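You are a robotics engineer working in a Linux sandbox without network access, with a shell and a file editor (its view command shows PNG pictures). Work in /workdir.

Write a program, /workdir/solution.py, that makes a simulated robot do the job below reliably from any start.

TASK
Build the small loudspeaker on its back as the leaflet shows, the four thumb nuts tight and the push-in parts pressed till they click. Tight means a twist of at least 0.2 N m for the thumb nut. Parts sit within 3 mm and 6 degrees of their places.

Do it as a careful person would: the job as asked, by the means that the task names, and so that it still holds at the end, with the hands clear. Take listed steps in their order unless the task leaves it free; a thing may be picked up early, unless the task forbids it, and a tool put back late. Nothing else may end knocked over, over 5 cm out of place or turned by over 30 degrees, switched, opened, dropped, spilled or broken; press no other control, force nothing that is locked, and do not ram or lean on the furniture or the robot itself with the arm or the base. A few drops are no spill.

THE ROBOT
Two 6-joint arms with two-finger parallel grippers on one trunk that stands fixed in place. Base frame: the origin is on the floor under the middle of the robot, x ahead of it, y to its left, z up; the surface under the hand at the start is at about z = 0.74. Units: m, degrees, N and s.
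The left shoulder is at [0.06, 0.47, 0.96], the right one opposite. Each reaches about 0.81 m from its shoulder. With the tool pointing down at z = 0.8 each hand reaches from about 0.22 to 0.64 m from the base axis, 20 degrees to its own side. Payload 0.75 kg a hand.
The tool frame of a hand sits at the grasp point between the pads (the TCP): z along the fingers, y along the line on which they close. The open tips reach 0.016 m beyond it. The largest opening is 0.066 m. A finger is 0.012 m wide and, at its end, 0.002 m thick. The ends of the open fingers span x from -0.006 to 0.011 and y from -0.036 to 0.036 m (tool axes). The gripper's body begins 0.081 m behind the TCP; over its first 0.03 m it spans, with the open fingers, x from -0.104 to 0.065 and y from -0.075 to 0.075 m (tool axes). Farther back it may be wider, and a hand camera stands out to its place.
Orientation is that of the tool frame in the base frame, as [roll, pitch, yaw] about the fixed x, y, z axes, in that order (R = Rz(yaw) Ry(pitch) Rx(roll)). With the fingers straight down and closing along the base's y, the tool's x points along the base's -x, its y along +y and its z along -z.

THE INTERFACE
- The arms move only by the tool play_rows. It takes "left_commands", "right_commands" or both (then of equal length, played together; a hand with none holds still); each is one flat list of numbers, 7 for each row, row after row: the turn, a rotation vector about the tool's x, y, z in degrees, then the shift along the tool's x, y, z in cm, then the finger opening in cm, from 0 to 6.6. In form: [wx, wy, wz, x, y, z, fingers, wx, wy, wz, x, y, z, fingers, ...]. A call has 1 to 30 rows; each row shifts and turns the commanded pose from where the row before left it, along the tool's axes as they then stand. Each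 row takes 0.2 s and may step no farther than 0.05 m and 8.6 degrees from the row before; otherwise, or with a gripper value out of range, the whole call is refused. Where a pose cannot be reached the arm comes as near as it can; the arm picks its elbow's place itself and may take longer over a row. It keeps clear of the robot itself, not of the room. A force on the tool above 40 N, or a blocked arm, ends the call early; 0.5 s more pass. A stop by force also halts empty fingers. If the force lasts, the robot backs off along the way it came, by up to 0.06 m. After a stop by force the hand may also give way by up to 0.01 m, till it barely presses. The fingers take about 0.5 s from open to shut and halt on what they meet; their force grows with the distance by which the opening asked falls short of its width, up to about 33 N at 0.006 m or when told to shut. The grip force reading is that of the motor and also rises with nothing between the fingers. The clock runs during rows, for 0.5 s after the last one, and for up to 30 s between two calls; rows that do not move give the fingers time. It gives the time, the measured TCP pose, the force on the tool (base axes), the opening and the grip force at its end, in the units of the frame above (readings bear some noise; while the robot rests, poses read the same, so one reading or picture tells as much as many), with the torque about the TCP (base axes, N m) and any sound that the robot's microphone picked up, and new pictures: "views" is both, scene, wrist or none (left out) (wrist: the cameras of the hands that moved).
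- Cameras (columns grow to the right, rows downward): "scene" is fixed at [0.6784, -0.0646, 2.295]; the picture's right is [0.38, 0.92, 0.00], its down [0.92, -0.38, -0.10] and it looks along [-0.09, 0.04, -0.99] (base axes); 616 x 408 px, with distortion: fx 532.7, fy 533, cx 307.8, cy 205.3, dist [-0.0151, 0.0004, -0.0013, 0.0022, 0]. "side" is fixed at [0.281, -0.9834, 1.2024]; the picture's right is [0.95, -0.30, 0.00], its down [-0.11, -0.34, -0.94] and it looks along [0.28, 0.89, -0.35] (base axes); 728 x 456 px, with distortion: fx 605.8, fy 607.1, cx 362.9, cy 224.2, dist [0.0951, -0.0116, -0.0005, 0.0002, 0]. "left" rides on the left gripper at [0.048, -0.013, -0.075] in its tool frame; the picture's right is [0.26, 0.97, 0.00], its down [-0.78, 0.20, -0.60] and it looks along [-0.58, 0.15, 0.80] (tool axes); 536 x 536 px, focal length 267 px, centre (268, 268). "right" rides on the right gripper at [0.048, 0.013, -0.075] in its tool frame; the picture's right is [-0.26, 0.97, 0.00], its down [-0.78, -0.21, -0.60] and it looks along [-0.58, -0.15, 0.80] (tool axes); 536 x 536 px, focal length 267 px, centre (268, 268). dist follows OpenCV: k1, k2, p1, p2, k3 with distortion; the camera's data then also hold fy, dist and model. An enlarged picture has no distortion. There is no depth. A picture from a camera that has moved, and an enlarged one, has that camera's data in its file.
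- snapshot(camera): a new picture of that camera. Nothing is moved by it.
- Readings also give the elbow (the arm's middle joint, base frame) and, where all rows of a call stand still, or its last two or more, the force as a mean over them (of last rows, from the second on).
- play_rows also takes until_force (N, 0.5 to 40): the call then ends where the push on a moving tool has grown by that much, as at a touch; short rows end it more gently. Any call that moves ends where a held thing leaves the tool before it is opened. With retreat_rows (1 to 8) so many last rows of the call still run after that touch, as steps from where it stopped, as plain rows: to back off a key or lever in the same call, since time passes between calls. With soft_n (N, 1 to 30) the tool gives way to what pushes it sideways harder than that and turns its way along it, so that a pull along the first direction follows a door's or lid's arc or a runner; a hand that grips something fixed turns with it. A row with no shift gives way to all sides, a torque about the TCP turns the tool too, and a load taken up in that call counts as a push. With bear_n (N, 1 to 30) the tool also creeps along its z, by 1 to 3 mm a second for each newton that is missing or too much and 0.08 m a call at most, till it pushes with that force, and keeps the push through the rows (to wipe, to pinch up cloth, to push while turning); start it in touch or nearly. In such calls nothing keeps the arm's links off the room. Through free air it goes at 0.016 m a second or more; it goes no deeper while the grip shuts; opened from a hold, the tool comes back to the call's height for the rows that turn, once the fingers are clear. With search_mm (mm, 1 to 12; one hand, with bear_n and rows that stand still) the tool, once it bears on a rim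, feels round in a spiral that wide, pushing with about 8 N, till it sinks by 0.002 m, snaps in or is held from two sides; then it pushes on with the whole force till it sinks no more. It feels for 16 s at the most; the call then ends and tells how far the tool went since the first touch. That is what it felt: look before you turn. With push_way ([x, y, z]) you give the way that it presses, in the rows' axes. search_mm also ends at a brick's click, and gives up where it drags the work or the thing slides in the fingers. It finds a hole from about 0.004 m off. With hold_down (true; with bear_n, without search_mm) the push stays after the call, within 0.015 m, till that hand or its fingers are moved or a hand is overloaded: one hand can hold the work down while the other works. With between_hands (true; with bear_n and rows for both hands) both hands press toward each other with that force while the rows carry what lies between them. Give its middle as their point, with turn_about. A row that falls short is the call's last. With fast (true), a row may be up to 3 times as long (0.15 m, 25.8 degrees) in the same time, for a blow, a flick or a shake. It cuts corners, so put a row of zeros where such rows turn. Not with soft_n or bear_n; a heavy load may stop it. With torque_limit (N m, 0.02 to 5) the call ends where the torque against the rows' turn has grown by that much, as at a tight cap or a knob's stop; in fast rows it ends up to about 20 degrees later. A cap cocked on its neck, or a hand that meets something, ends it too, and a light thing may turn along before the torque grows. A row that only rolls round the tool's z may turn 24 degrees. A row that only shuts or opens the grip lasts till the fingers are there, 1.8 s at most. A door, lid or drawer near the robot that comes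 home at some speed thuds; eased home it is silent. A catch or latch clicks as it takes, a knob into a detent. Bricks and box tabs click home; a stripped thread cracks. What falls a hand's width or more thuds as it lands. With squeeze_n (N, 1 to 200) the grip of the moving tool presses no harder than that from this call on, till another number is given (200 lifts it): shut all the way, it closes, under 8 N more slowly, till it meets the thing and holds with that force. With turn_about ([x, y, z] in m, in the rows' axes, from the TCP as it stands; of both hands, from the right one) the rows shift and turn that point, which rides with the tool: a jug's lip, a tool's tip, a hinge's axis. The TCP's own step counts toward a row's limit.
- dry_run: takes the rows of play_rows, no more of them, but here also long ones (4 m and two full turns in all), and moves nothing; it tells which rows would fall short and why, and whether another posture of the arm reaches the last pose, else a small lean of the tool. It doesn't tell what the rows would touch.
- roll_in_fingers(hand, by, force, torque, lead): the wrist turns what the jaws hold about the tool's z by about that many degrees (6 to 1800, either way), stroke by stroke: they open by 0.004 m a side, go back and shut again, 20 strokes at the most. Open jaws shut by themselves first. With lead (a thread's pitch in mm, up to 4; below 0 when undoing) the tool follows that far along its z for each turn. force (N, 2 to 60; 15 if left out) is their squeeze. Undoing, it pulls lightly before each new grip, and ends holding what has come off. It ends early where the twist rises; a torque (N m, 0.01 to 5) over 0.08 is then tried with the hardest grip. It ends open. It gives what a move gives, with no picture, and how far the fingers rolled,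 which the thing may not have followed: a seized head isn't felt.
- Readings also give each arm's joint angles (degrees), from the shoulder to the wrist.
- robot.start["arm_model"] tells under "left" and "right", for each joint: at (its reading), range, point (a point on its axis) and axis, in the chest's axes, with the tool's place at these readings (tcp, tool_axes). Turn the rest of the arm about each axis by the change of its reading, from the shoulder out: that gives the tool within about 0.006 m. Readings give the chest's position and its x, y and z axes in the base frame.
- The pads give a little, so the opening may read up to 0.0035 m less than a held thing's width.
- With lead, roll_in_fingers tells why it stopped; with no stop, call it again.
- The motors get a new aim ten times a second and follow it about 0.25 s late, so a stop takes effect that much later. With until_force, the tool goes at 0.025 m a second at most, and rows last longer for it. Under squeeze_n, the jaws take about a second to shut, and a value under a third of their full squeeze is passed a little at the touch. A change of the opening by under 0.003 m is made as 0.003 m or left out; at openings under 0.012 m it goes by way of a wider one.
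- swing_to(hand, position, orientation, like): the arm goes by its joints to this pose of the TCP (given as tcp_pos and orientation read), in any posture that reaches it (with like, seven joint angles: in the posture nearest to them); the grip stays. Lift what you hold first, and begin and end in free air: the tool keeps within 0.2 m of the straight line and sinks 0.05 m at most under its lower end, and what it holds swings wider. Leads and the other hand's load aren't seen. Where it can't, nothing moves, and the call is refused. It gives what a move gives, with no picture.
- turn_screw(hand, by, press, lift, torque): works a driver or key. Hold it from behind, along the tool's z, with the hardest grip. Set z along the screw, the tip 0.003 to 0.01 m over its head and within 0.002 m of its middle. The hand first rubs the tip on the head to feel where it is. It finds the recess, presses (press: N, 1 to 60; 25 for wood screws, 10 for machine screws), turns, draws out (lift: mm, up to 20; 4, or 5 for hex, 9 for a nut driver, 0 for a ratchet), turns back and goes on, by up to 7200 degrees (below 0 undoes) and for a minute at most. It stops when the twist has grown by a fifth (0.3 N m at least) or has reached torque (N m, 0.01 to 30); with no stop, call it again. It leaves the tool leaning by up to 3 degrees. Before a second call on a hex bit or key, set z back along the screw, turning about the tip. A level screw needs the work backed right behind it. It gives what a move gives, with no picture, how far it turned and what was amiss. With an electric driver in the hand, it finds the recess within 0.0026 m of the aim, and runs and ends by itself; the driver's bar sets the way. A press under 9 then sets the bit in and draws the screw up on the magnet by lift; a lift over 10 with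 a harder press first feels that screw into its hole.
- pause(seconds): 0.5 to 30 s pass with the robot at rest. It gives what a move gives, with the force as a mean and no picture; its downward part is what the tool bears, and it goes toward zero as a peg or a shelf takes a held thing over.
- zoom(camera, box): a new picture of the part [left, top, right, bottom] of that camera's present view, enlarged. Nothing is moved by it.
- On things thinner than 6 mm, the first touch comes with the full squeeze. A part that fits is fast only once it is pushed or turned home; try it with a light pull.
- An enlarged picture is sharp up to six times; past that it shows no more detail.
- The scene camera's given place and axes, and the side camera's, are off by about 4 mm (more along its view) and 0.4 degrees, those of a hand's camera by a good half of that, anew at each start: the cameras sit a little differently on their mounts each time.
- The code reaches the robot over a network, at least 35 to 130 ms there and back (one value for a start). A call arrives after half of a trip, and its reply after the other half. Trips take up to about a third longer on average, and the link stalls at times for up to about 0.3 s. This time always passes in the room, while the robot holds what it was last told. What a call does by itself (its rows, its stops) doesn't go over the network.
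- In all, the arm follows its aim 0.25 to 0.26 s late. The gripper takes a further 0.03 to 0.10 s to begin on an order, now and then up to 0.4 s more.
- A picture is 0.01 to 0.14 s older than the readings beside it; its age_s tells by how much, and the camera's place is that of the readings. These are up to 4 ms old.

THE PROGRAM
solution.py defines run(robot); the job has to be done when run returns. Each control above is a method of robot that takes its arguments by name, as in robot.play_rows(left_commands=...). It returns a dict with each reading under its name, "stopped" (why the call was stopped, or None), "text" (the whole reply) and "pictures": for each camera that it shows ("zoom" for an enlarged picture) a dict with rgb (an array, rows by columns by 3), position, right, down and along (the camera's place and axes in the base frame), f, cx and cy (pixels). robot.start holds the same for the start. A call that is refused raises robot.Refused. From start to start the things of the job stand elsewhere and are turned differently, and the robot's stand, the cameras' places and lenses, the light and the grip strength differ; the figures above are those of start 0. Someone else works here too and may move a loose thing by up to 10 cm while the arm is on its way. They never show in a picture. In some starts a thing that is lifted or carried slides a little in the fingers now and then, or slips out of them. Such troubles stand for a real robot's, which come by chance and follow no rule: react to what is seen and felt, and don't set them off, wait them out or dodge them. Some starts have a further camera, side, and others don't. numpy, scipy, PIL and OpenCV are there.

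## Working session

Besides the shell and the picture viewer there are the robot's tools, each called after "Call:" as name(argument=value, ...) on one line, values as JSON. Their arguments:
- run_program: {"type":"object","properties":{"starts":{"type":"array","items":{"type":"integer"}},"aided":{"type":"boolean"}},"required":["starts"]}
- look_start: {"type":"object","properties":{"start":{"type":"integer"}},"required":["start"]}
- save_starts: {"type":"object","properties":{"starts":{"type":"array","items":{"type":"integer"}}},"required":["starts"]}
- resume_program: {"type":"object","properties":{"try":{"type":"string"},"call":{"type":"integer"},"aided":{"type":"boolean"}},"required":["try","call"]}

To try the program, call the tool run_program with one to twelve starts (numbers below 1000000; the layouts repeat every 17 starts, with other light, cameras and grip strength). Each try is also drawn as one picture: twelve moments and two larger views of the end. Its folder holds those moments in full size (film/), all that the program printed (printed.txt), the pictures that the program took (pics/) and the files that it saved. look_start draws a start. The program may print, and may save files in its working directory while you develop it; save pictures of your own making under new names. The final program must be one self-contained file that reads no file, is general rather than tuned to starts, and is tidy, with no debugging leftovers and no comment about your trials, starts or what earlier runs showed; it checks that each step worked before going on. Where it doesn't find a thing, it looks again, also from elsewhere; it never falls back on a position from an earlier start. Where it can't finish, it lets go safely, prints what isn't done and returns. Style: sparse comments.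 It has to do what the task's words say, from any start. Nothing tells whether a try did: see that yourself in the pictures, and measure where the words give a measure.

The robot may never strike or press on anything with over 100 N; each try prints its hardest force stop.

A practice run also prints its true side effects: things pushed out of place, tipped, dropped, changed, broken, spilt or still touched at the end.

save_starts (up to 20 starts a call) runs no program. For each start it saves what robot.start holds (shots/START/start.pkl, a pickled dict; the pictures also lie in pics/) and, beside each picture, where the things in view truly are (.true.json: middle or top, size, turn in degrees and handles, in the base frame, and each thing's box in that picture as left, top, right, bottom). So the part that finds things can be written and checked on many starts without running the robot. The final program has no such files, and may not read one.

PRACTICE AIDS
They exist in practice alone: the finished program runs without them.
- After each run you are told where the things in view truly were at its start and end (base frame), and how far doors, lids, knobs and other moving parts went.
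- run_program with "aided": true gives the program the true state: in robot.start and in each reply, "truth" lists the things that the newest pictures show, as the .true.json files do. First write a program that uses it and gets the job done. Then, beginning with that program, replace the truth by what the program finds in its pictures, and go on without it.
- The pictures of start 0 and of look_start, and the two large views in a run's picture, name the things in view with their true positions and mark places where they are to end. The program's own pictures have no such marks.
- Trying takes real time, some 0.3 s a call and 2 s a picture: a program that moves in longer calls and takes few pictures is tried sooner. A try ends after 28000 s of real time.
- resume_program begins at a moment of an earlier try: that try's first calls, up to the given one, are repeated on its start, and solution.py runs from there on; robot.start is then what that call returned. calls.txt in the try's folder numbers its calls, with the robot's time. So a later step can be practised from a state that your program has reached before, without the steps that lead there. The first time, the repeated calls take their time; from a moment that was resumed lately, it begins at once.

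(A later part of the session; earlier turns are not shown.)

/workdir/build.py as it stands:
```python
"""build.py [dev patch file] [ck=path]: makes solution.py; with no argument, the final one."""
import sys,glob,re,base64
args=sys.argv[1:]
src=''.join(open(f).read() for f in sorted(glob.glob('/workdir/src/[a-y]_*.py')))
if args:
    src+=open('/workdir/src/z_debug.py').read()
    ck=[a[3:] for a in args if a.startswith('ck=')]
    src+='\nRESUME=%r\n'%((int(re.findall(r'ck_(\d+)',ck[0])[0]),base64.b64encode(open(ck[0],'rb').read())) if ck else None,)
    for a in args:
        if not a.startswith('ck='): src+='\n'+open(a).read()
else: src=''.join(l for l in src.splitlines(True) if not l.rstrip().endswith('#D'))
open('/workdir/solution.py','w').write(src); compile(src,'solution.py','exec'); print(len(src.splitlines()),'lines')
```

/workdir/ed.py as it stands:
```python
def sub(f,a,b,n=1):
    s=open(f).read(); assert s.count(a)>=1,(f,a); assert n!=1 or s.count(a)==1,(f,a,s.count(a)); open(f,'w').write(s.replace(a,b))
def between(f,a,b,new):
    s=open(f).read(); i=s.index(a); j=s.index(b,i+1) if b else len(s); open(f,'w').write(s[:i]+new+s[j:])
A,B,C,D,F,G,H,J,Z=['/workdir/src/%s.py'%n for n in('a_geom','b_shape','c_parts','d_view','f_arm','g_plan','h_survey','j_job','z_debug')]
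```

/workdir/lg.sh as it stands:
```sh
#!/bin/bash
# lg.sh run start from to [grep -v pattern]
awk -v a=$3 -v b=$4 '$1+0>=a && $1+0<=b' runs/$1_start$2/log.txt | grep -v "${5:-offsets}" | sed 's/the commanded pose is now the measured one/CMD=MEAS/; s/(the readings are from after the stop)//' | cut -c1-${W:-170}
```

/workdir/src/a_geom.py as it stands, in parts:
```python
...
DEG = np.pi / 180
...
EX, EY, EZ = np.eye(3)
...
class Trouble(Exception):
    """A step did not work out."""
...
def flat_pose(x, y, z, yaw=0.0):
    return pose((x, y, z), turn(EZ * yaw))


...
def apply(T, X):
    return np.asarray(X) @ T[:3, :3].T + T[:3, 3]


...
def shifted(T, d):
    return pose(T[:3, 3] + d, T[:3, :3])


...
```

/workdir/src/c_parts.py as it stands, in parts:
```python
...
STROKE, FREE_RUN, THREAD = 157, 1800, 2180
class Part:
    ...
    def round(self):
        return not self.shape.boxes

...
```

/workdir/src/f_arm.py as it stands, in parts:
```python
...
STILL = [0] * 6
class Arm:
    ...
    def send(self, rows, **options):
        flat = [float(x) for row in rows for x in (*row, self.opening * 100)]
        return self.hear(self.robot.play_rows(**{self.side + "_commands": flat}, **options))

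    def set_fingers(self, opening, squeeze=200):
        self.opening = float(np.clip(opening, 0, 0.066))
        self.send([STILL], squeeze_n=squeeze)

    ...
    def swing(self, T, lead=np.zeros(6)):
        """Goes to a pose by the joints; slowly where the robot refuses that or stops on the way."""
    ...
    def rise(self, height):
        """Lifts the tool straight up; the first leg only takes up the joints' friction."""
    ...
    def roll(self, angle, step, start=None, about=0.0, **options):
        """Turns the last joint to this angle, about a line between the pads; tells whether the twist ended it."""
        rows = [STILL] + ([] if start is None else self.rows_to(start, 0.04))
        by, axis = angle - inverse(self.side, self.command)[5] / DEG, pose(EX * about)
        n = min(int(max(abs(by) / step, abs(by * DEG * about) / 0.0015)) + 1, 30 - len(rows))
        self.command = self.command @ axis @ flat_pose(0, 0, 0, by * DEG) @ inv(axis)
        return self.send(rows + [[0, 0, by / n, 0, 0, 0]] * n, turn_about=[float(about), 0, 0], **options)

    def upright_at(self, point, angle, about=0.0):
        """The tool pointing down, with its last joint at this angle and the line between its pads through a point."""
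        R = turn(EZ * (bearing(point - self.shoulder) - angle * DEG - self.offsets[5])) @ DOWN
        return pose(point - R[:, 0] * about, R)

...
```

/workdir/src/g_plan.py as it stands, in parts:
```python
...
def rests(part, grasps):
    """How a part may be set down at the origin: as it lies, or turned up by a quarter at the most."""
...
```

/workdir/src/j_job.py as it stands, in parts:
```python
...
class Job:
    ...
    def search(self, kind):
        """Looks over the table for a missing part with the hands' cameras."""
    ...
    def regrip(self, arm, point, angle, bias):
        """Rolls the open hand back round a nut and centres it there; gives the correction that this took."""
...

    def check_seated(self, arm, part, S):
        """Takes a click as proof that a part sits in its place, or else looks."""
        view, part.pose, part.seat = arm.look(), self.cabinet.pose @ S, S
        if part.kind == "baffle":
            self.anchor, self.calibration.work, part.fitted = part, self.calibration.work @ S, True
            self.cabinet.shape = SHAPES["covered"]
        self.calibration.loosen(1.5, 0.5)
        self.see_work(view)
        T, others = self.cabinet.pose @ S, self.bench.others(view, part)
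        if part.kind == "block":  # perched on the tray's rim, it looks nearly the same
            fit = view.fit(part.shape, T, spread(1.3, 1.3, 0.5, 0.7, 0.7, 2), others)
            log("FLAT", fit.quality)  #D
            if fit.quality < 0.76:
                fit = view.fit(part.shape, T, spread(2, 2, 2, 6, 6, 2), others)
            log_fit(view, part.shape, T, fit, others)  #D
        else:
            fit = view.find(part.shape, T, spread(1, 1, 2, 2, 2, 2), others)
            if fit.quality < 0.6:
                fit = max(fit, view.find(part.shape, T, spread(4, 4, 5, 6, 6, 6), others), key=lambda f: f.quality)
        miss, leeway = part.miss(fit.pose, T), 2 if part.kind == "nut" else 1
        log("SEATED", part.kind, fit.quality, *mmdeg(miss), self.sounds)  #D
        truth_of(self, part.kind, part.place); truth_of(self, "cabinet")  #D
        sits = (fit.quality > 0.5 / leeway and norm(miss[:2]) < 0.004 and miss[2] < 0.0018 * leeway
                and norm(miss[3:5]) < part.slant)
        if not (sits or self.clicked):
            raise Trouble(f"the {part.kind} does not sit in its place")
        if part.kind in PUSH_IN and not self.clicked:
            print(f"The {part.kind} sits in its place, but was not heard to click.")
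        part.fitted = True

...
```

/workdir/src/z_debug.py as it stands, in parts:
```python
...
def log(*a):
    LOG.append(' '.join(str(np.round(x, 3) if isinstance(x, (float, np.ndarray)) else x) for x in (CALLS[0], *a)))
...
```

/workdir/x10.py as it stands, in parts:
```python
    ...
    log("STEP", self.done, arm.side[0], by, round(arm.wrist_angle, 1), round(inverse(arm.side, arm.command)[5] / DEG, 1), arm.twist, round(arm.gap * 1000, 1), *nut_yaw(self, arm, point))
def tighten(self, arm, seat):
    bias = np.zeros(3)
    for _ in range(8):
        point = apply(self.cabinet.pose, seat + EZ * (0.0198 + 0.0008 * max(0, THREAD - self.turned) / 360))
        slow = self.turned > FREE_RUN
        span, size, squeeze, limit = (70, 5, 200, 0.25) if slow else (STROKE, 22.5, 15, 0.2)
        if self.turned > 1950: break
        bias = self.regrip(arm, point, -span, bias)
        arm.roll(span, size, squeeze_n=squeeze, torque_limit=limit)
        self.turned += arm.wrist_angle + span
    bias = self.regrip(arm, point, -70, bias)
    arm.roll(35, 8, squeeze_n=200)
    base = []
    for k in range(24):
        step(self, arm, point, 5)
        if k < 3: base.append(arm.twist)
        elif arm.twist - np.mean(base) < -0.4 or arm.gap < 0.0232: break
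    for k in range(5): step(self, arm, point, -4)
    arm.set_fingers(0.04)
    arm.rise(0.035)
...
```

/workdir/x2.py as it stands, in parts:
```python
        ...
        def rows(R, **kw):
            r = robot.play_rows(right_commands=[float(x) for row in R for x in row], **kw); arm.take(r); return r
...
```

Call:
run_program(starts=[207,210,211,212,213,214], aided=true)

```text
start 207: the program ran to its end; ended at 526 s after 346 calls; force stops 0; side effects: none; picture: runs/045_start207/film.png
truly, at the start (base frame, m): speaker cabinet middle [0.443, 0.127, 0.785], turned -177.0 degrees; damping block middle [0.487, 0.468, 0.752], turned -151.0 degrees; damping block middle [0.584, 0.517, 0.752], turned -174.0 degrees; speaker baffle middle [0.57, -0.345, 0.759], turned 41.0 degrees; crossover board middle [0.477, 0.321, 0.752], turned -50.0 degrees; thumb nut middle [0.528, -0.056, 0.747], turned 76.0 degrees; thumb nut middle [0.327, -0.007, 0.747], turned -90.0 degrees; thumb nut middle [0.432, -0.035, 0.747], turned -172.0 degrees; thumb nut middle [0.52, -0.15, 0.747], turned 167.0 degrees; woofer middle [0.335, 0.403, 0.775], turned 75.0 degrees; tweeter middle [0.612, 0.432, 0.756], turned 19.0 degrees; bass vent middle [0.705, 0.545, 0.755], turned -81.0 degrees; bass vent middle [0.774, 0.46, 0.755], turned 138.0 degrees; level knob middle [0.345, -0.133, 0.749], turned 71.0 degrees; baffle rest middle [0.693, -0.16, 0.747], turned -78.0 degrees
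truly, at the end (base frame, m): speaker cabinet middle [0.306, 0.046, 0.785], turned -91.0 degrees; damping block middle [0.282, 0.097, 0.762], turned -91.0 degrees; damping block middle [0.331, 0.094, 0.762], turned 89.0 degrees; speaker baffle middle [0.306, 0.045, 0.824], turned -91.0 degrees; crossover board middle [0.304, -0.026, 0.769], turned -91.0 degrees; thumb nut middle [0.528, -0.056, 0.747], turned 76.0 degrees; thumb nut middle [0.244, 0.161, 0.831], turned 4.0 degrees; thumb nut middle [0.367, -0.07, 0.831], turned -69.0 degrees; thumb nut middle [0.52, -0.15, 0.747], turned 167.0 degrees; woofer middle [0.335, 0.403, 0.775], turned 75.0 degrees; tweeter middle [0.612, 0.432, 0.756], turned 19.0 degrees; bass vent middle [0.705, 0.545, 0.755], turned -81.0 degrees; bass vent middle [0.774, 0.46, 0.755], turned 138.0 degrees; level knob middle [0.345, -0.133, 0.749], turned 71.0 degrees
troubles 0 cpu 51

start 210: the program ran to its end; ended at 556 s after 395 calls; force stops 0; side effects: none; picture: runs/045_start210/film.png
truly, at the start (base frame, m): speaker cabinet middle [0.5, -0.014, 0.785], turned -2.0 degrees; damping block middle [0.397, 0.242, 0.752], turned 48.0 degrees; damping block middle [0.345, 0.473, 0.752], turned 117.0 degrees; speaker baffle middle [0.706, -0.427, 0.762], turned -43.0 degrees; crossover board middle [0.287, 0.114, 0.752], turned 8.0 degrees; thumb nut middle [0.492, -0.178, 0.747], turned 50.0 degrees; thumb nut middle [0.312, -0.208, 0.747], turned -142.0 degrees; thumb nut middle [0.645, -0.157, 0.747], turned -9.0 degrees; woofer middle [0.518, 0.187, 0.775], turned -79.0 degrees; tweeter middle [0.621, 0.497, 0.756], turned -84.0 degrees; bass vent middle [0.611, 0.326, 0.755], turned 65.0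 degrees; bass vent middle [0.544, 0.434, 0.755], turned -125.0 degrees; level knob middle [0.559, -0.178, 0.749], turned 74.0 degrees
truly, at the end (base frame, m): speaker cabinet middle [0.302, 0.026, 0.785], turned -96.0 degrees; damping block middle [0.283, 0.079, 0.762], turned 84.0 degrees; damping block middle [0.33, 0.074, 0.762], turned -96.0 degrees; speaker baffle middle [0.302, 0.026, 0.824], turned -96.0 degrees; crossover board middle [0.295, -0.045, 0.769], turned -96.0 degrees; thumb nut middle [0.354, -0.094, 0.831], turned 167.0 degrees; thumb nut middle [0.251, 0.146, 0.831], turned -41.0 degrees; thumb nut middle [0.645, -0.157, 0.747], turned -9.0 degrees; thumb nut middle [0.638, -0.356, 0.747], turned 94.0 degrees; woofer middle [0.518, 0.187, 0.775], turned -79.0 degrees; tweeter middle [0.621, 0.497, 0.756], turned -84.0 degrees; bass vent middle [0.611, 0.326, 0.755], turned 65.0 degrees; bass vent middle [0.544, 0.434, 0.755], turned -125.0 degrees; level knob middle [0.559, -0.178, 0.749], turned 74.0 degrees
troubles 0 cpu 69

start 211: the program ran to its end; ended at 569 s after 380 calls; force stops 0; side effects: none; picture: runs/045_start211/film.png
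truly, at the start (base frame, m): speaker cabinet middle [0.55, 0.016, 0.785], turned 169.0 degrees; damping block middle [0.596, 0.488, 0.752], turned 62.0 degrees; damping block middle [0.383, 0.215, 0.752], turned -12.0 degrees; speaker baffle middle [0.518, -0.472, 0.766], turned -17.0 degrees; crossover board middle [0.642, 0.186, 0.752], turned -132.0 degrees; thumb nut middle [0.517, -0.2, 0.747], turned -91.0 degrees; thumb nut middle [0.322, -0.081, 0.747], turned -80.0 degrees; thumb nut middle [0.428, -0.156, 0.747], turned 35.0 degrees; woofer middle [0.412, 0.402, 0.775], turned -21.0 degrees; tweeter middle [0.569, 0.298, 0.756], turned 84.0 degrees; bass vent middle [0.665, 0.355, 0.755], turned 165.0 degrees; bass vent middle [0.347, 0.146, 0.755], turned -174.0 degrees; level knob middle [0.648, -0.137, 0.749], turned -5.0 degrees
truly, at the end (base frame, m): speaker cabinet middle [0.3, 0.028, 0.785], turned -94.0 degrees; damping block middle [0.328, 0.076, 0.762], turned -93.0 degrees; damping block middle [0.279, 0.081, 0.762], turned 86.0 degrees; speaker baffle middle [0.299, 0.028, 0.824], turned -94.0 degrees; crossover board middle [0.295, -0.043, 0.769], turned -94.0 degrees; thumb nut middle [0.517, -0.2, 0.747], turned -91.0 degrees; thumb nut middle [0.245, 0.147, 0.831], turned 56.0 degrees; thumb nut middle [0.428, -0.156, 0.747], turned 35.0 degrees; thumb nut middle [0.355, -0.09, 0.831], turned -149.0 degrees; woofer middle [0.412, 0.402, 0.775], turned -21.0 degrees; tweeter middle [0.569, 0.298, 0.756], turned 84.0 degrees; bass vent middle [0.665, 0.355, 0.755], turned 165.0 degrees; bass vent middle [0.295, 0.264, 0.755], turned -52.0 degrees; level knob middle [0.648, -0.137, 0.749], turned -5.0 degrees
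troubles 0 cpu 62

start 212: the program ran to its end; ended at 632 s after 415 calls; force stops 0; side effects: none; picture: runs/045_start212/film.png
truly, at the start (base frame, m): speaker cabinet middle [0.562, 0.142, 0.785], turned 2.0 degrees; damping block middle [0.33, 0.181, 0.752], turned -14.0 degrees; damping block middle [0.622, 0.626, 0.752], turned -65.0 degrees; speaker baffle middle [0.587, -0.273, 0.765], turned 163.0 degrees; crossover board middle [0.623, 0.46, 0.752], turned 143.0 degrees; thumb nut middle [0.372, -0.16, 0.747], turned 96.0 degrees; thumb nut middle [0.463, -0.088, 0.747], turned 171.0 degrees; thumb nut middle [0.414, -0.033, 0.747], turned -180.0 degrees; woofer middle [0.372, 0.373, 0.775], turned 86.0 degrees; tweeter middle [0.488, 0.513, 0.756], turned -29.0 degrees; bass vent middle [0.656, 0.374, 0.755], turned 11.0 degrees; bass vent middle [0.521, 0.33, 0.755], turned 80.0 degrees; level knob middle [0.58, -0.031, 0.749], turned -36.0 degrees; baffle rest middle [0.694, -0.176, 0.747], turned -106.0 degrees
truly, at the end (base frame, m): speaker cabinet middle [0.296, 0.043, 0.785], turned -88.0 degrees; damping block middle [0.271, 0.092, 0.762], turned 92.0 degrees; damping block middle [0.318, 0.093, 0.762], turned 92.0 degrees; speaker baffle middle [0.296, 0.042, 0.824], turned -89.0 degrees; crossover board middle [0.298, -0.029, 0.769], turned -89.0 degrees; thumb nut middle [0.364, -0.069, 0.831], turned -156.0 degrees; thumb nut middle [0.46, -0.092, 0.747], turned -171.0 degrees; thumb nut middle [0.483, -0.234, 0.747], turned 113.0 degrees; thumb nut middle [0.229, 0.155, 0.831], turned -52.0 degrees; woofer middle [0.372, 0.373, 0.775], turned 86.0 degrees; tweeter middle [0.488, 0.513, 0.756],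 turned -29.0 degrees; bass vent middle [0.656, 0.374, 0.755], turned 11.0 degrees; bass vent middle [0.515, 0.331, 0.755], turned 160.0 degrees; level knob middle [0.58, -0.031, 0.749], turned -36.0 degrees
troubles 1 cpu 99

start 213: the program ran to its end; ended at 584 s after 377 calls; force stops 0; side effects: none; picture: runs/045_start213/film.png
truly, at the start (base frame, m): speaker cabinet middle [0.399, -0.079, 0.785], turned 85.0 degrees; damping block middle [0.394, 0.107, 0.752], turned -69.0 degrees; damping block middle [0.519, 0.455, 0.752], turned 46.0 degrees; speaker baffle middle [0.694, -0.46, 0.765], turned 69.0 degrees; crossover board middle [0.572, 0.258, 0.752], turned -22.0 degrees; thumb nut middle [0.555, -0.074, 0.747], turned 54.0 degrees; thumb nut middle [0.513, -0.283, 0.747], turned 57.0 degrees; thumb nut middle [0.357, -0.319, 0.747], turned 135.0 degrees; thumb nut middle [0.382, -0.488, 0.747], turned 175.0 degrees; woofer middle [0.606, 0.043, 0.775], turned -156.0 degrees; tweeter middle [0.64, 0.46, 0.756], turned 1.0 degrees; bass vent middle [0.734, 0.394, 0.755], turned 175.0 degrees; bass vent middle [0.313, 0.211, 0.755], turned 2.0 degrees; level knob middle [0.614, -0.103, 0.749], turned 90.0 degrees
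truly, at the end (base frame, m): speaker cabinet middle [0.297, 0.02, 0.785], turned 89.0 degrees; damping block middle [0.273, -0.03, 0.762], turned -91.0 degrees; damping block middle [0.32, -0.031, 0.762], turned -91.0 degrees; speaker baffle middle [0.297, 0.02, 0.824], turned 89.0 degrees; crossover board middle [0.299, 0.092, 0.769], turned 89.0 degrees; thumb nut middle [0.236, 0.135, 0.831], turned 9.0 degrees; thumb nut middle [0.358, -0.096, 0.831], turned -36.0 degrees; thumb nut middle [0.357, -0.319, 0.747], turned 135.0 degrees; thumb nut middle [0.382, -0.488, 0.747], turned 175.0 degrees; woofer middle [0.606, 0.043, 0.775], turned -156.0 degrees; tweeter middle [0.64, 0.46, 0.756], turned 1.0 degrees; bass vent middle [0.734, 0.394, 0.755], turned 175.0 degrees; bass vent middle [0.313, 0.211, 0.755], turned 2.0 degrees; level knob middle [0.614, -0.103, 0.749], turned 90.0 degrees
troubles 1 cpu 67

start 214: the program ran to its end; ended at 584 s after 416 calls; force stops 0; side effects: none; picture: runs/045_start214/film.png
truly, at the start (base frame, m): speaker cabinet middle [0.518, 0.027, 0.785], turned 95.0 degrees; damping block middle [0.716, 0.369, 0.752], turned -81.0 degrees; damping block middle [0.618, 0.476, 0.752], turned -47.0 degrees; speaker baffle middle [0.579, -0.381, 0.764], turned 121.0 degrees; crossover board middle [0.459, 0.317, 0.752], turned -128.0 degrees; thumb nut middle [0.382, 0.07, 0.747], turned -38.0 degrees; thumb nut middle [0.484, -0.171, 0.747], turned -74.0 degrees; thumb nut middle [0.379, -0.297, 0.747], turned 16.0 degrees; thumb nut middle [0.478, -0.303, 0.747], turned 94.0 degrees; woofer middle [0.337, 0.266, 0.775], turned -81.0 degrees; tweeter middle [0.774, 0.449, 0.756], turned 91.0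 degrees; bass vent middle [0.59, 0.287, 0.755], turned -112.0 degrees; bass vent middle [0.482, 0.414, 0.755], turned -2.0 degrees; level knob middle [0.318, -0.01, 0.749], turned 163.0 degrees; baffle rest middle [0.644, -0.258, 0.747], turned -88.0 degrees
truly, at the end (base frame, m): speaker cabinet middle [0.292, 0.015, 0.785], turned 88.0 degrees; damping block middle [0.266, -0.032, 0.762], turned -92.0 degrees; damping block middle [0.313, -0.036, 0.762], turned 88.0 degrees; speaker baffle middle [0.292, 0.015, 0.824], turned 88.0 degrees; crossover board middle [0.295, 0.087, 0.769], turned 88.0 degrees; thumb nut middle [0.233, 0.132, 0.832], turned -88.0 degrees; thumb nut middle [0.484, -0.171, 0.747], turned -74.0 degrees; thumb nut middle [0.379, -0.297, 0.747], turned 16.0 degrees; thumb nut middle [0.351, -0.101, 0.831], turned -4.0 degrees; woofer middle [0.337, 0.266, 0.775], turned -81.0 degrees; tweeter middle [0.774, 0.449, 0.756], turned 91.0 degrees; bass vent middle [0.59, 0.287, 0.755], turned -112.0 degrees; bass vent middle [0.482, 0.414, 0.755], turned -2.0 degrees; level knob middle [0.44, 0.23, 0.749], turned -177.0 degrees
troubles 1 cpu 74
```

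```bash
cd /workdir && python3 build.py >/dev/null; cat > t84.py <<'E'
import glob,re,sys,numpy as np, cv2
w=lambda a:(a+180)%360-180
def yaw(l): return float(re.search(r'\] ([\d.-]+) ',l)[1])
R=[]
for d in sorted(glob.glob('runs/045_*')):
    for l in open(d+'/log.txt').read().splitlines():
        if 'TRUTH nut' in l: nut=yaw(l)
        if 'TRUTH cabinet' in l: cab=yaw(l)
        if 'FED nut' in l: cur=dict(d=d[-3:],n0=nut,c0=cab,S=[]); R.append(cur)
        if ' STEP ' in l:
            s=l.split(); cur['k']=s[2]+s[3]; by,wa,wc,tw,gap,y,c=map(float,s[4:]); cur['S'].append((by,wa,wc,-tw,gap,w(cur['n0']-y),w(cur['c0']-c)))
for r in R:
    if not r['S']: continue
    S=np.array(r['S']); print(r['d'],r['k'])
    for j,f in ((1,'%5.0f'),(5,'%5.0f'),(6,'%5.0f'),(3,'%5.2f'),(4,'%5.1f')): print('   ',''.join(f%x for x in S[:,j]))
E
python3 t84.py
```

```text
207 4l
       40   45   50   55   60   65   70   75   80   85   90   94   99  104  109  113  112  109  105  101   97
      -33  -29  -23  -19  -14   -9   -4    1    6   11   15   20   23   28   31   35   35   35   31   27   23
        0    0    0    0    0    0    0    0    0    0    0    0    0    0    0    0    0    0    0    0    0
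     0.00 0.18 0.04 0.01 0.01 0.18 0.01 0.03 0.12 0.11 0.15 0.26 0.33 0.40 0.45 0.50-0.04-0.36-0.38-0.40-0.34
     23.9 23.9 23.9 23.9 23.9 23.9 23.9 23.9 23.9 23.9 23.9 23.9 23.9 23.9 23.9 24.1 23.9 23.9 23.9 23.9 23.9
207 5r
       40   45   50   55   60   65   70   75   79   84   89   94   99  103  108  113  112  108  105  100   96
      -16  -12   -7   -2    3    8   13   18   22   26   31   35   39   43   46   50   50   50   49   45   42
       -1   -1   -1   -1   -1   -1   -1   -1   -1   -1   -1   -1   -1   -1   -1   -1   -1   -1   -1   -1   -1
     0.08 0.13 0.05 0.07 0.13 0.13 0.14 0.15 0.15 0.21 0.29 0.42 0.28 0.42 0.46 0.50-0.11-0.28-0.32-0.37-0.34
     24.1 24.1 24.1 24.1 24.1 24.1 23.9 23.9 23.9 23.9 23.9 23.9 23.9 23.9 24.1 24.2 24.1 23.9 24.1 24.1 24.1
210 4l
       40   45   50   55   60   66   70   75   80   85   90   95  100  105  110  115  120  125  130  135  140  145  150  155  152  148  144  140  136
      -46  -41  -36  -32  -27  -22  -17  -12   -7   -2    3    8   13   18   23   28   33   38   43   48   53   57   62   67   64   60   56   52   49
        0    0    0    0    0    0    0    0    0    0    0    0    0    0    0    0    0    0    0    0    0    0    0    0    0    0    0    0    0
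    -0.01-0.02-0.03 0.07 0.00 0.00 0.12 0.03 0.00 0.09 0.00-0.02 0.04-0.02-0.04-0.06 0.13 0.07 0.08 0.01 0.01 0.05 0.02 0.05 0.01-0.13 0.02-0.04-0.10
     24.1 24.1 24.1 24.1 24.1 24.1 24.1 24.1 24.1 24.1 24.1 24.1 24.1 24.1 24.1 24.1 24.1 24.1 24.1 24.1 24.1 24.1 24.1 24.1 24.1 24.1 24.1 24.1 24.1
210 5r
       40   45   50   55   60   65   70   75   79   84   89   94   98  104  109  114  119  125  122  119  115  110  105
      -19  -14   -9   -4    1    5   10   14   18   22   26   30   33   35   36   36   37   37   37   36   33   29   26
        0    0    0    0    0    0    1    1    1    1    1    1    1    1    1    1    1    1    1    1    0    0    0
     0.02 0.03 0.04 0.04 0.04 0.08 0.10 0.20 0.26 0.25 0.31 0.35 0.42 0.35 0.35 0.35 0.28 0.08-0.07-0.35-0.40-0.33 0.11
     24.1 24.1 24.1 24.1 24.1 24.1 24.1 24.1 24.1 24.1 24.1 24.1 24.1 24.4 24.8 25.1 24.8 18.2 17.5 17.5 17.2 17.2 15.5
211 4l
       40   45   50   55   60   65   70   75   80   84   89   94   99  103  102   98   95   90   86
      -32  -27  -22  -17  -12   -7   -3    2    7   11   16   20   24   28   28   25   22   17   13
        0    0    0    0    0    0    0    0    0    0    0    0    0    0    0    0    0    0    0
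     0.03 0.01 0.00 0.00 0.02 0.04 0.05 0.10 0.06 0.16 0.19 0.28 0.35 0.42-0.18-0.24-0.28-0.16-0.13
     23.9 23.9 23.9 23.9 23.9 23.9 23.9 23.9 23.9 23.9 23.9 23.9 23.9 23.9 23.9 23.9 23.9 23.9 23.9
211 5r
       40   45   50   55   60   65   70   75   80   85   90   95  100  105  109  114  119  124  129  134  139  144  149  154  152  148  144  140  136
      -56  -51  -46  -41  -36  -32  -26  -21  -16  -11   -6   -1    4    8   12   17   21   25   29   32   35   36   37   37   37   37   37   37   37
        0    0    0    0    0    0    0    0    0    0    0    0    0    0    0    0    0    0    0    0    0    1    1    1    1    1    1    1    1
     0.10 0.00 0.08 0.05 0.04 0.11 0.04 0.08 0.02 0.12 0.07 0.03 0.05 0.13 0.14 0.22 0.26 0.30 0.36 0.40 0.43 0.43 0.38 0.30-0.03 0.01-0.18-0.24-0.28
     23.9 23.9 23.9 23.9 23.9 23.9 23.9 23.9 23.9 23.9 23.9 23.9 23.9 23.9 23.9 23.9 23.9 23.9 24.2 24.2 24.5 24.8 25.4 25.4 24.8 24.2 23.9 23.6 23.6
212 4l
       40   45   50   55   60   65   70   75   80   85   90   94   99  104  109  113  112  108  105  101   97
      -32  -27  -22  -17  -12   -7   -2    2    7   12   16   20   24   29   32   35   35   35   34   32   28
        1    1    1    1    1    1    1    1    1    1    1    1    1    1    1    1    1    1    1    1    1
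     0.02-0.01 0.02-0.01 0.06 0.03 0.04 0.10 0.11 0.18 0.16 0.22 0.36 0.34 0.41 0.50-0.01-0.21-0.38-0.43-0.37
     24.1 24.1 24.1 24.1 24.1 24.1 24.1 24.1 24.1 24.1 24.1 24.1 24.1 24.1 24.1 24.4 24.1 24.1 24.1 24.1 24.1
212 5r
       40   45   50   55   60   65   70   75   80   84   89   94   99  104  108  107  103  100   96   92
      -19  -14   -9   -4    1    6   10   15   19   24   28   32   36   40   43   43   43   42   37   33
        1    1    1    1    1    1    1    1    1    1    1    1    1    1    1    1    1    1    1    1
     0.01 0.02 0.01 0.04 0.11 0.05 0.07 0.18 0.10 0.15 0.26 0.27 0.38 0.36 0.47-0.08-0.28-0.37-0.33-0.27
     24.1 24.1 24.1 24.1 24.1 24.1 24.1 24.1 24.1 24.1 24.1 24.1 24.1 24.1 24.1 24.1 24.1 24.1 24.1 24.1
213 4r
       40   45   50   55   60   65   70   75   80   84   89   94   99  104  109  114  119  124  129  135  140  144  149  155  150  147  143  139  136
      -32  -27  -23  -18  -12   -7   -3    2    7   11   16   20   24   28   31   34   35   35   36   36   36   36   37   37   37   38   38   38   38
        0    0    0    0    0    0    0    0    0    0    0    0    0    0    0    0    0    1    1    1    1    1    2    2    2    2    2    2    2
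     0.02 0.05 0.09 0.04 0.04 0.10 0.09 0.07 0.15 0.24 0.26 0.26 0.30 0.34 0.45 0.42 0.44 0.38 0.29-0.02 0.02 0.15 0.19 0.13 0.15 0.11 0.08-0.02-0.03
     24.0 24.0 24.0 24.0 24.0 24.0 24.0 24.0 24.0 24.0 24.0 24.0 24.0 24.1 24.1 24.4 24.9 25.3 25.5 24.8 24.0 23.6 23.2 22.9 20.1 19.1 18.1  0.0  0.0
213 5l
       40   45   50   55   60   65   70   75   80   85   89   94   99  104  102   99   94   90   86
      -30  -25  -20  -15  -11   -6   -1    4    8   13   17   21   25   29   29   28   24   20   16
        0    0    0    0    0    0    0    0    0    0    0    0    0    0    0    0    0    0    0
     0.05 0.09 0.07 0.00 0.08 0.01 0.08 0.11 0.13 0.15 0.30 0.28 0.47 0.49-0.12-0.31-0.22-0.28-0.15
     24.1 24.1 24.1 24.1 24.1 24.0 24.0 24.0 24.0 24.0 24.0 24.0 24.0 24.1 24.0 24.0 24.0 24.1 24.1
214 4r
       40   45   50   54   60   65   70   74   80   85   89   94   99  104  109  114  119  124  128  133  139  144  150  148  142  138  134  130
      -51  -46  -41  -36  -31  -26  -21  -16  -11   -6   -1    4    9   13   17   21   25   29   32   34   35   35   37   36   33   33  103  103
        1    1    1    1    1    1    1    1    1    1    1    1    1    1    1    1    1    1    1    1    1    1    2    2    2    2    3    3
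     0.14 0.08 0.10 0.10 0.12 0.09 0.15 0.06 0.09 0.14 0.14 0.03 0.13 0.23 0.22 0.35 0.27 0.31 0.43 0.42 0.34 0.30-0.01-0.39 0.16 0.10 0.07-0.06
     24.1 24.1 24.1 24.1 24.1 24.1 24.1 24.1 24.1 24.1 24.1 24.1 24.1 24.1 24.1 24.1 24.1 24.1 24.1 24.5 24.8 24.8 17.3 17.3 13.7 11.9  0.0  0.0
214 5l
       40   45   49   55   60   65   70   75   80   84   90   95  100  105  110  115  120  125  130  135  140  145  150  155  151  147  144  139  135
      -34  -29  -25  -19  -14   -9   -5    1    6   10   16   20   26   30   36   40   45   50   55   61   65   70   75   80   77   72   69   65   61
       -1   -1   -1   -1   -1   -1   -1   -1   -1   -1   -1   -1   -1   -1   -1   -1   -1   -1   -1   -1   -1   -1   -1   -1   -1   -1   -1   -1   -1
     0.00-0.01 0.09 0.03 0.05-0.02 0.10 0.04 0.02 0.10 0.03 0.01 0.03-0.01 0.03 0.03-0.04 0.02 0.04 0.05-0.04 0.02 0.02 0.05-0.08 0.02-0.08 0.03-0.06
     24.1 24.1 24.1 24.1 24.1 24.1 24.1 24.1 24.1 24.1 24.1 24.1 24.1 24.1 24.1 24.1 24.1 24.1 24.1 24.1 24.1 24.1 24.1 24.1 24.1 24.1 24.1 24.1 24.1
```

```bash
cd /workdir; cat > t85.py <<'E'
import glob,re,sys,numpy as np
M=[];D=[];by={}
for d in sorted(glob.glob('runs/04[0123]_*')):
    cur=[]
    for l in open(d+'/log.txt'):
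        if ' STROKE ' in l:
            s=l.split()
            if s[4]=='False' and float(s[2])<1950: cur.append(-float(s[5])); by.setdefault(len(cur),[]).append(cur[-1])
        if 'SEATED nut' in l:
            if len(cur)==6: M.append((np.mean(cur[:5]),cur[5])); D+=list(np.array(cur)-np.mean(cur))
            cur=[]
M=np.array(M); print(len(M),np.percentile(M,[0,1,5,50,95,99,100],axis=0).round(3),np.std(D),np.corrcoef(M.T)[0,1]); print({k:(round(np.mean(v),3),round(np.std(v),3)) for k,v in by.items() if len(v)>20})
E
python3 t85.py; grep -n "twist" src/[fgj]_*.py | grep -v "#D" | cut -c1-170; W=200 ./lg.sh 045 207 228 233 "offsets\|fit " | head
```

```text
190 [[-0.02  -0.04 ]
 [-0.012 -0.03 ]
 [-0.001  0.   ]
 [ 0.03   0.05 ]
 [ 0.064  0.13 ]
 [ 0.077  0.151]
 [ 0.086  0.16 ]] 0.036281872457273316 -0.025005931290235185
{1: (np.float64(0.031), np.float64(0.039)), 2: (np.float64(0.036), np.float64(0.038)), 3: (np.float64(0.031), np.float64(0.039)), 4: (np.float64(0.03), np.float64(0.038)), 5: (np.float64(0.029), np.float64(0.039)), 6: (np.float64(0.057), np.float64(0.043))}
src/f_arm.py:31:        self.gap, self.twist = reply[self.side + "_finger_gap"], -reply[self.side + "_ft_torque"][2]
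src/f_arm.py:177:    def wiggle(self, size, twist):
src/f_arm.py:180:        swivels = [np.array([size / WRIST * np.cos(k), size / WRIST * np.sin(k), twist * np.sin(0.62 * k)])
src/f_arm.py:196:        """Turns the last joint to this angle, about a line between the pads; tells whether the twist ended it."""
src/f_arm.py:228:    def loosen(self, shift, twist):
src/f_arm.py:229:        self.cov[self.WORK, self.WORK] += spread(shift, shift, 0, 0, 0, twist)
src/f_arm.py:270:        for shift, twist in doubts:
src/f_arm.py:272:                loose = spread(shift, shift, 0, 0, 0, twist)
src/g_plan.py:107:                for arm, twist in itertools.product(arms, grip.skews):
src/g_plan.py:110:                        taking = pose(point, turn(EZ * twist)) @ shifted(tool, -point)
src/g_plan.py:111:                        cost = arm.strain(taking, WEIGHT.get(part.kind, 0)) + abs(tilt) + grip.penalty + 3 * abs(twist)
src/j_job.py:330:            pads, lag = apply(arm.pose, PAD), -np.sign(arm.twist) * np.arctan((arm.gap - shut) / 0.016)
228 call l 374.8 [239.6 161.6 846.4] 23.9 [-0.1, -2.5, -0.2] 0.01 -60.3
229 STEP 4 l 5 60.3 60.0 -0.01 23.9 41.0 -91.0
230 call l 376.3 [239.6 161.9 846.4] 23.9 [-2.2, 3.9, -0.4] 0.18 -64.8
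231 STEP 4 l 5 64.8 65.0 -0.18 23.9 36.0 -91.0
232 call l 377.8 [239.6 161.9 846.4] 23.9 [-0.9, 0.2, -0.1] 0.01 -70.1
233 STEP 4 l 5 70.1 70.0 -0.01 23.9 31.0 -91.0
```

```bash
cd /workdir && cp -r src src_old12 && cat > p10.py <<'E'
from ed import *
sub(F,'''    def upright_at(self''','''    def wring(self, by):
        """Rolls the wrist on by a few degrees; gives the twist against it once it rests."""
        self.command = self.command @ flat_pose(0, 0, 0, by * DEG)
        self.send([[0, 0, by / 2, 0, 0, 0]] * 2 + [STILL] * 2)
        return -self.twist

    def upright_at(self''')
between(J,"    def tighten(self","    def check_seated",'''    def nip_up(self, arm):
        """Turns a seated nut on till the wrist holds a twist well over 0.2 N m, or the nut pries the jaws apart."""
        gap, twists = arm.gap, [arm.wring(8)]  # the wrist has sprung back by this much at the stop
        for _ in range(6):
            twists.append(arm.wring(3))
            log("NIP", twists, round(arm.wrist_angle, 1), (arm.gap - gap) * 1000)  #D
            if np.mean(twists[-2:]) > (0.32 if arm.gap < gap + 0.0004 else 0.27):
                return True
        return False

    def tighten(self, arm, seat):
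        """Runs a nut down stroke by stroke, the last ones slowly, till it is tight."""
        bias, stops = np.zeros(3), 0
        for _ in range(20):
            point = apply(self.cabinet.pose, seat + EZ * (0.0198 + 0.0008 * max(0, THREAD - self.turned) / 360))
            slow = stops or self.turned > FREE_RUN
            span, step, squeeze, limit = (70, 5, 200, 0.25) if slow else (STROKE, 22.5, 15, 0.2)
            bias = self.regrip(arm, point, -span, bias)
            stopped = arm.roll(span, step, squeeze_n=squeeze, torque_limit=limit)
            went = arm.wrist_angle + span
            log("STROKE", self.turned, went, stopped, arm.twist, arm.gap * 1000)  #D
            if arm.gap < 0.02:
                raise Trouble("the fingers lost the nut")
            self.turned, stops = self.turned + went, (stops + 1) * stopped
            if stopped:
                tight = slow and self.nip_up(arm) or stops > 2
                arm.set_fingers(0.04)
                if tight:
                    return arm.rise(0.035)
                arm.swing(shifted(arm.upright_at(point, arm.wrist_angle), bias), arm.ROLLING)
        raise Trouble("the nut does not come tight")

''')
E
python3 p10.py; python3 build.py x0.py; grep -n "torque" smoke.py; timeout 500 python3 smoke.py 1 2>&1 | tail -4 | cut -c1-200
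```

```text
2219 lines
12:        for h in HANDS: r.update({h+'_tcp_pos':s.T[h][:3,3].tolist(),h+'_orientation':Rotation.from_matrix(s.T[h][:3,:3]).as_euler('xyz',degrees=True).tolist(),h+'_finger_gap':s.gap[h],h+'_ft_force':[0,0,0],h+'_ft_torque':[0,0,s.twist],h+'_joint angles':[0]*7})
21:            if 'torque_limit' in kw:
276 TROUBLE the nut does not come tight ['Traceback (most recent call last):', '  File "<string>", line 634, in persist', '  File "<string>", line 618, in install']
342 TROUBLE the nut does not come tight ['Traceback (most recent call last):', '  File "<string>", line 634, in persist', '  File "<string>", line 618, in install']
417 TROUBLE the nut does not come tight ['Traceback (most recent call last):', '  File "<string>", line 634, in persist', '  File "<string>", line 618, in install']
```

```bash
cd /workdir && sed -n 13,40p smoke.py | cut -c1-220
```

```text
        return {**r,**kw}
    def play_rows(s,**kw):
        h='left' if 'left_commands' in kw else 'right'; rows=np.reshape(kw[h+'_commands'],(-1,7)); assert 1<=len(rows)<=30,len(rows); text=''; s.twist=0
        A=pose(kw.get('turn_about',(0,0,0)))
        for r in rows:
            assert norm(r[3:6])<=5.001 and (norm(r[:3])<=8.6 or (norm(r[:2])==0 and norm(r[3:6])==0 and abs(r[2])<=24)),r
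            s.T[h]=s.T[h]@A@pose(r[3:6]/100,turn(r[:3]*DEG))@inv(A); s.t+=.2
            s.gap[h]=r[6]/100 if r[6]>0 else s.width
            if 'torque_limit' in kw:
                s.rolled+=r[2]
                if s.rolled>2100: text='now the measured one'; s.twist=.35; s.stops=getattr(s,'stops',0)+1; s.rolled*=s.stops%2; break
        if kw.get('bear_n',0)>10: text='heard: snap'
        s.t+=.6; return s.reply(text)
    def swing_to(s,hand,position,orientation,like):
        T=pose(position,Rotation.from_euler('xyz',orientation,degrees=True).as_matrix()); s.t+=1+np.abs(inverse(hand,T)-inverse(hand,s.T[hand])).max()/1.0; s.T[hand]=T; return s.reply()
    def snapshot(s,camera):
        C=s.T[camera]@s.mount[camera]; s.t+=.1; s.pics+=1
        return s.reply(pictures={camera:dict(rgb=np.zeros((536,536,3)),f=267,cx=268,cy=268,position=C[:3,3],right=C[:3,0],down=C[:3,1],along=C[:3,2])})
View.edges=lambda *a,**k:([0]*99,)
View.find=lambda self,shape,prior,cov,others=(),least=.6: Fit(prior,np.eye(6),.9,100)
View.fit=lambda self,shape,prior,cov,others=(),start=None,reach=8: Fit(prior,np.eye(6),.9,100)
def survey(self,kinds=STOCK):
    for arm in self.arms: self.park(arm)
    if self.cabinet is None:
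        self.bench.parts=true_parts(N); self.cabinet=self.anchor=self.bench.of_kind('cabinet')[0]; self.calibration.work=self.cabinet.pose
        if os.environ.get('UPSET'):
            B=self.bench
            for kind,k,tilt in (('nut',0,180),('nut',1,90),('knob',0,180),('vent',0,180),('tweeter',0,int(os.environ['UPSET']))):
```

```bash
cd /workdir && python3 - <<'E'
from ed import *
sub('smoke.py',"text=''; s.twist=0","text=''; s.twist=.36*(len(rows)==4 and kw.keys()=={h+'_commands'} and not rows[:,[0,1,3,4,5]].any())")
sub('smoke.py',"s.stops=getattr(s,'stops',0)+1; s.rolled*=s.stops%2; break","s.rolled=0; break")
E
timeout 500 python3 smoke.py 1 2>&1 | tail -4 | cut -c1-200; python3 build.py x0.py
```

```text
troubles 0 cpu 19
1 time 894 calls 531 pics 114


2219 lines
```

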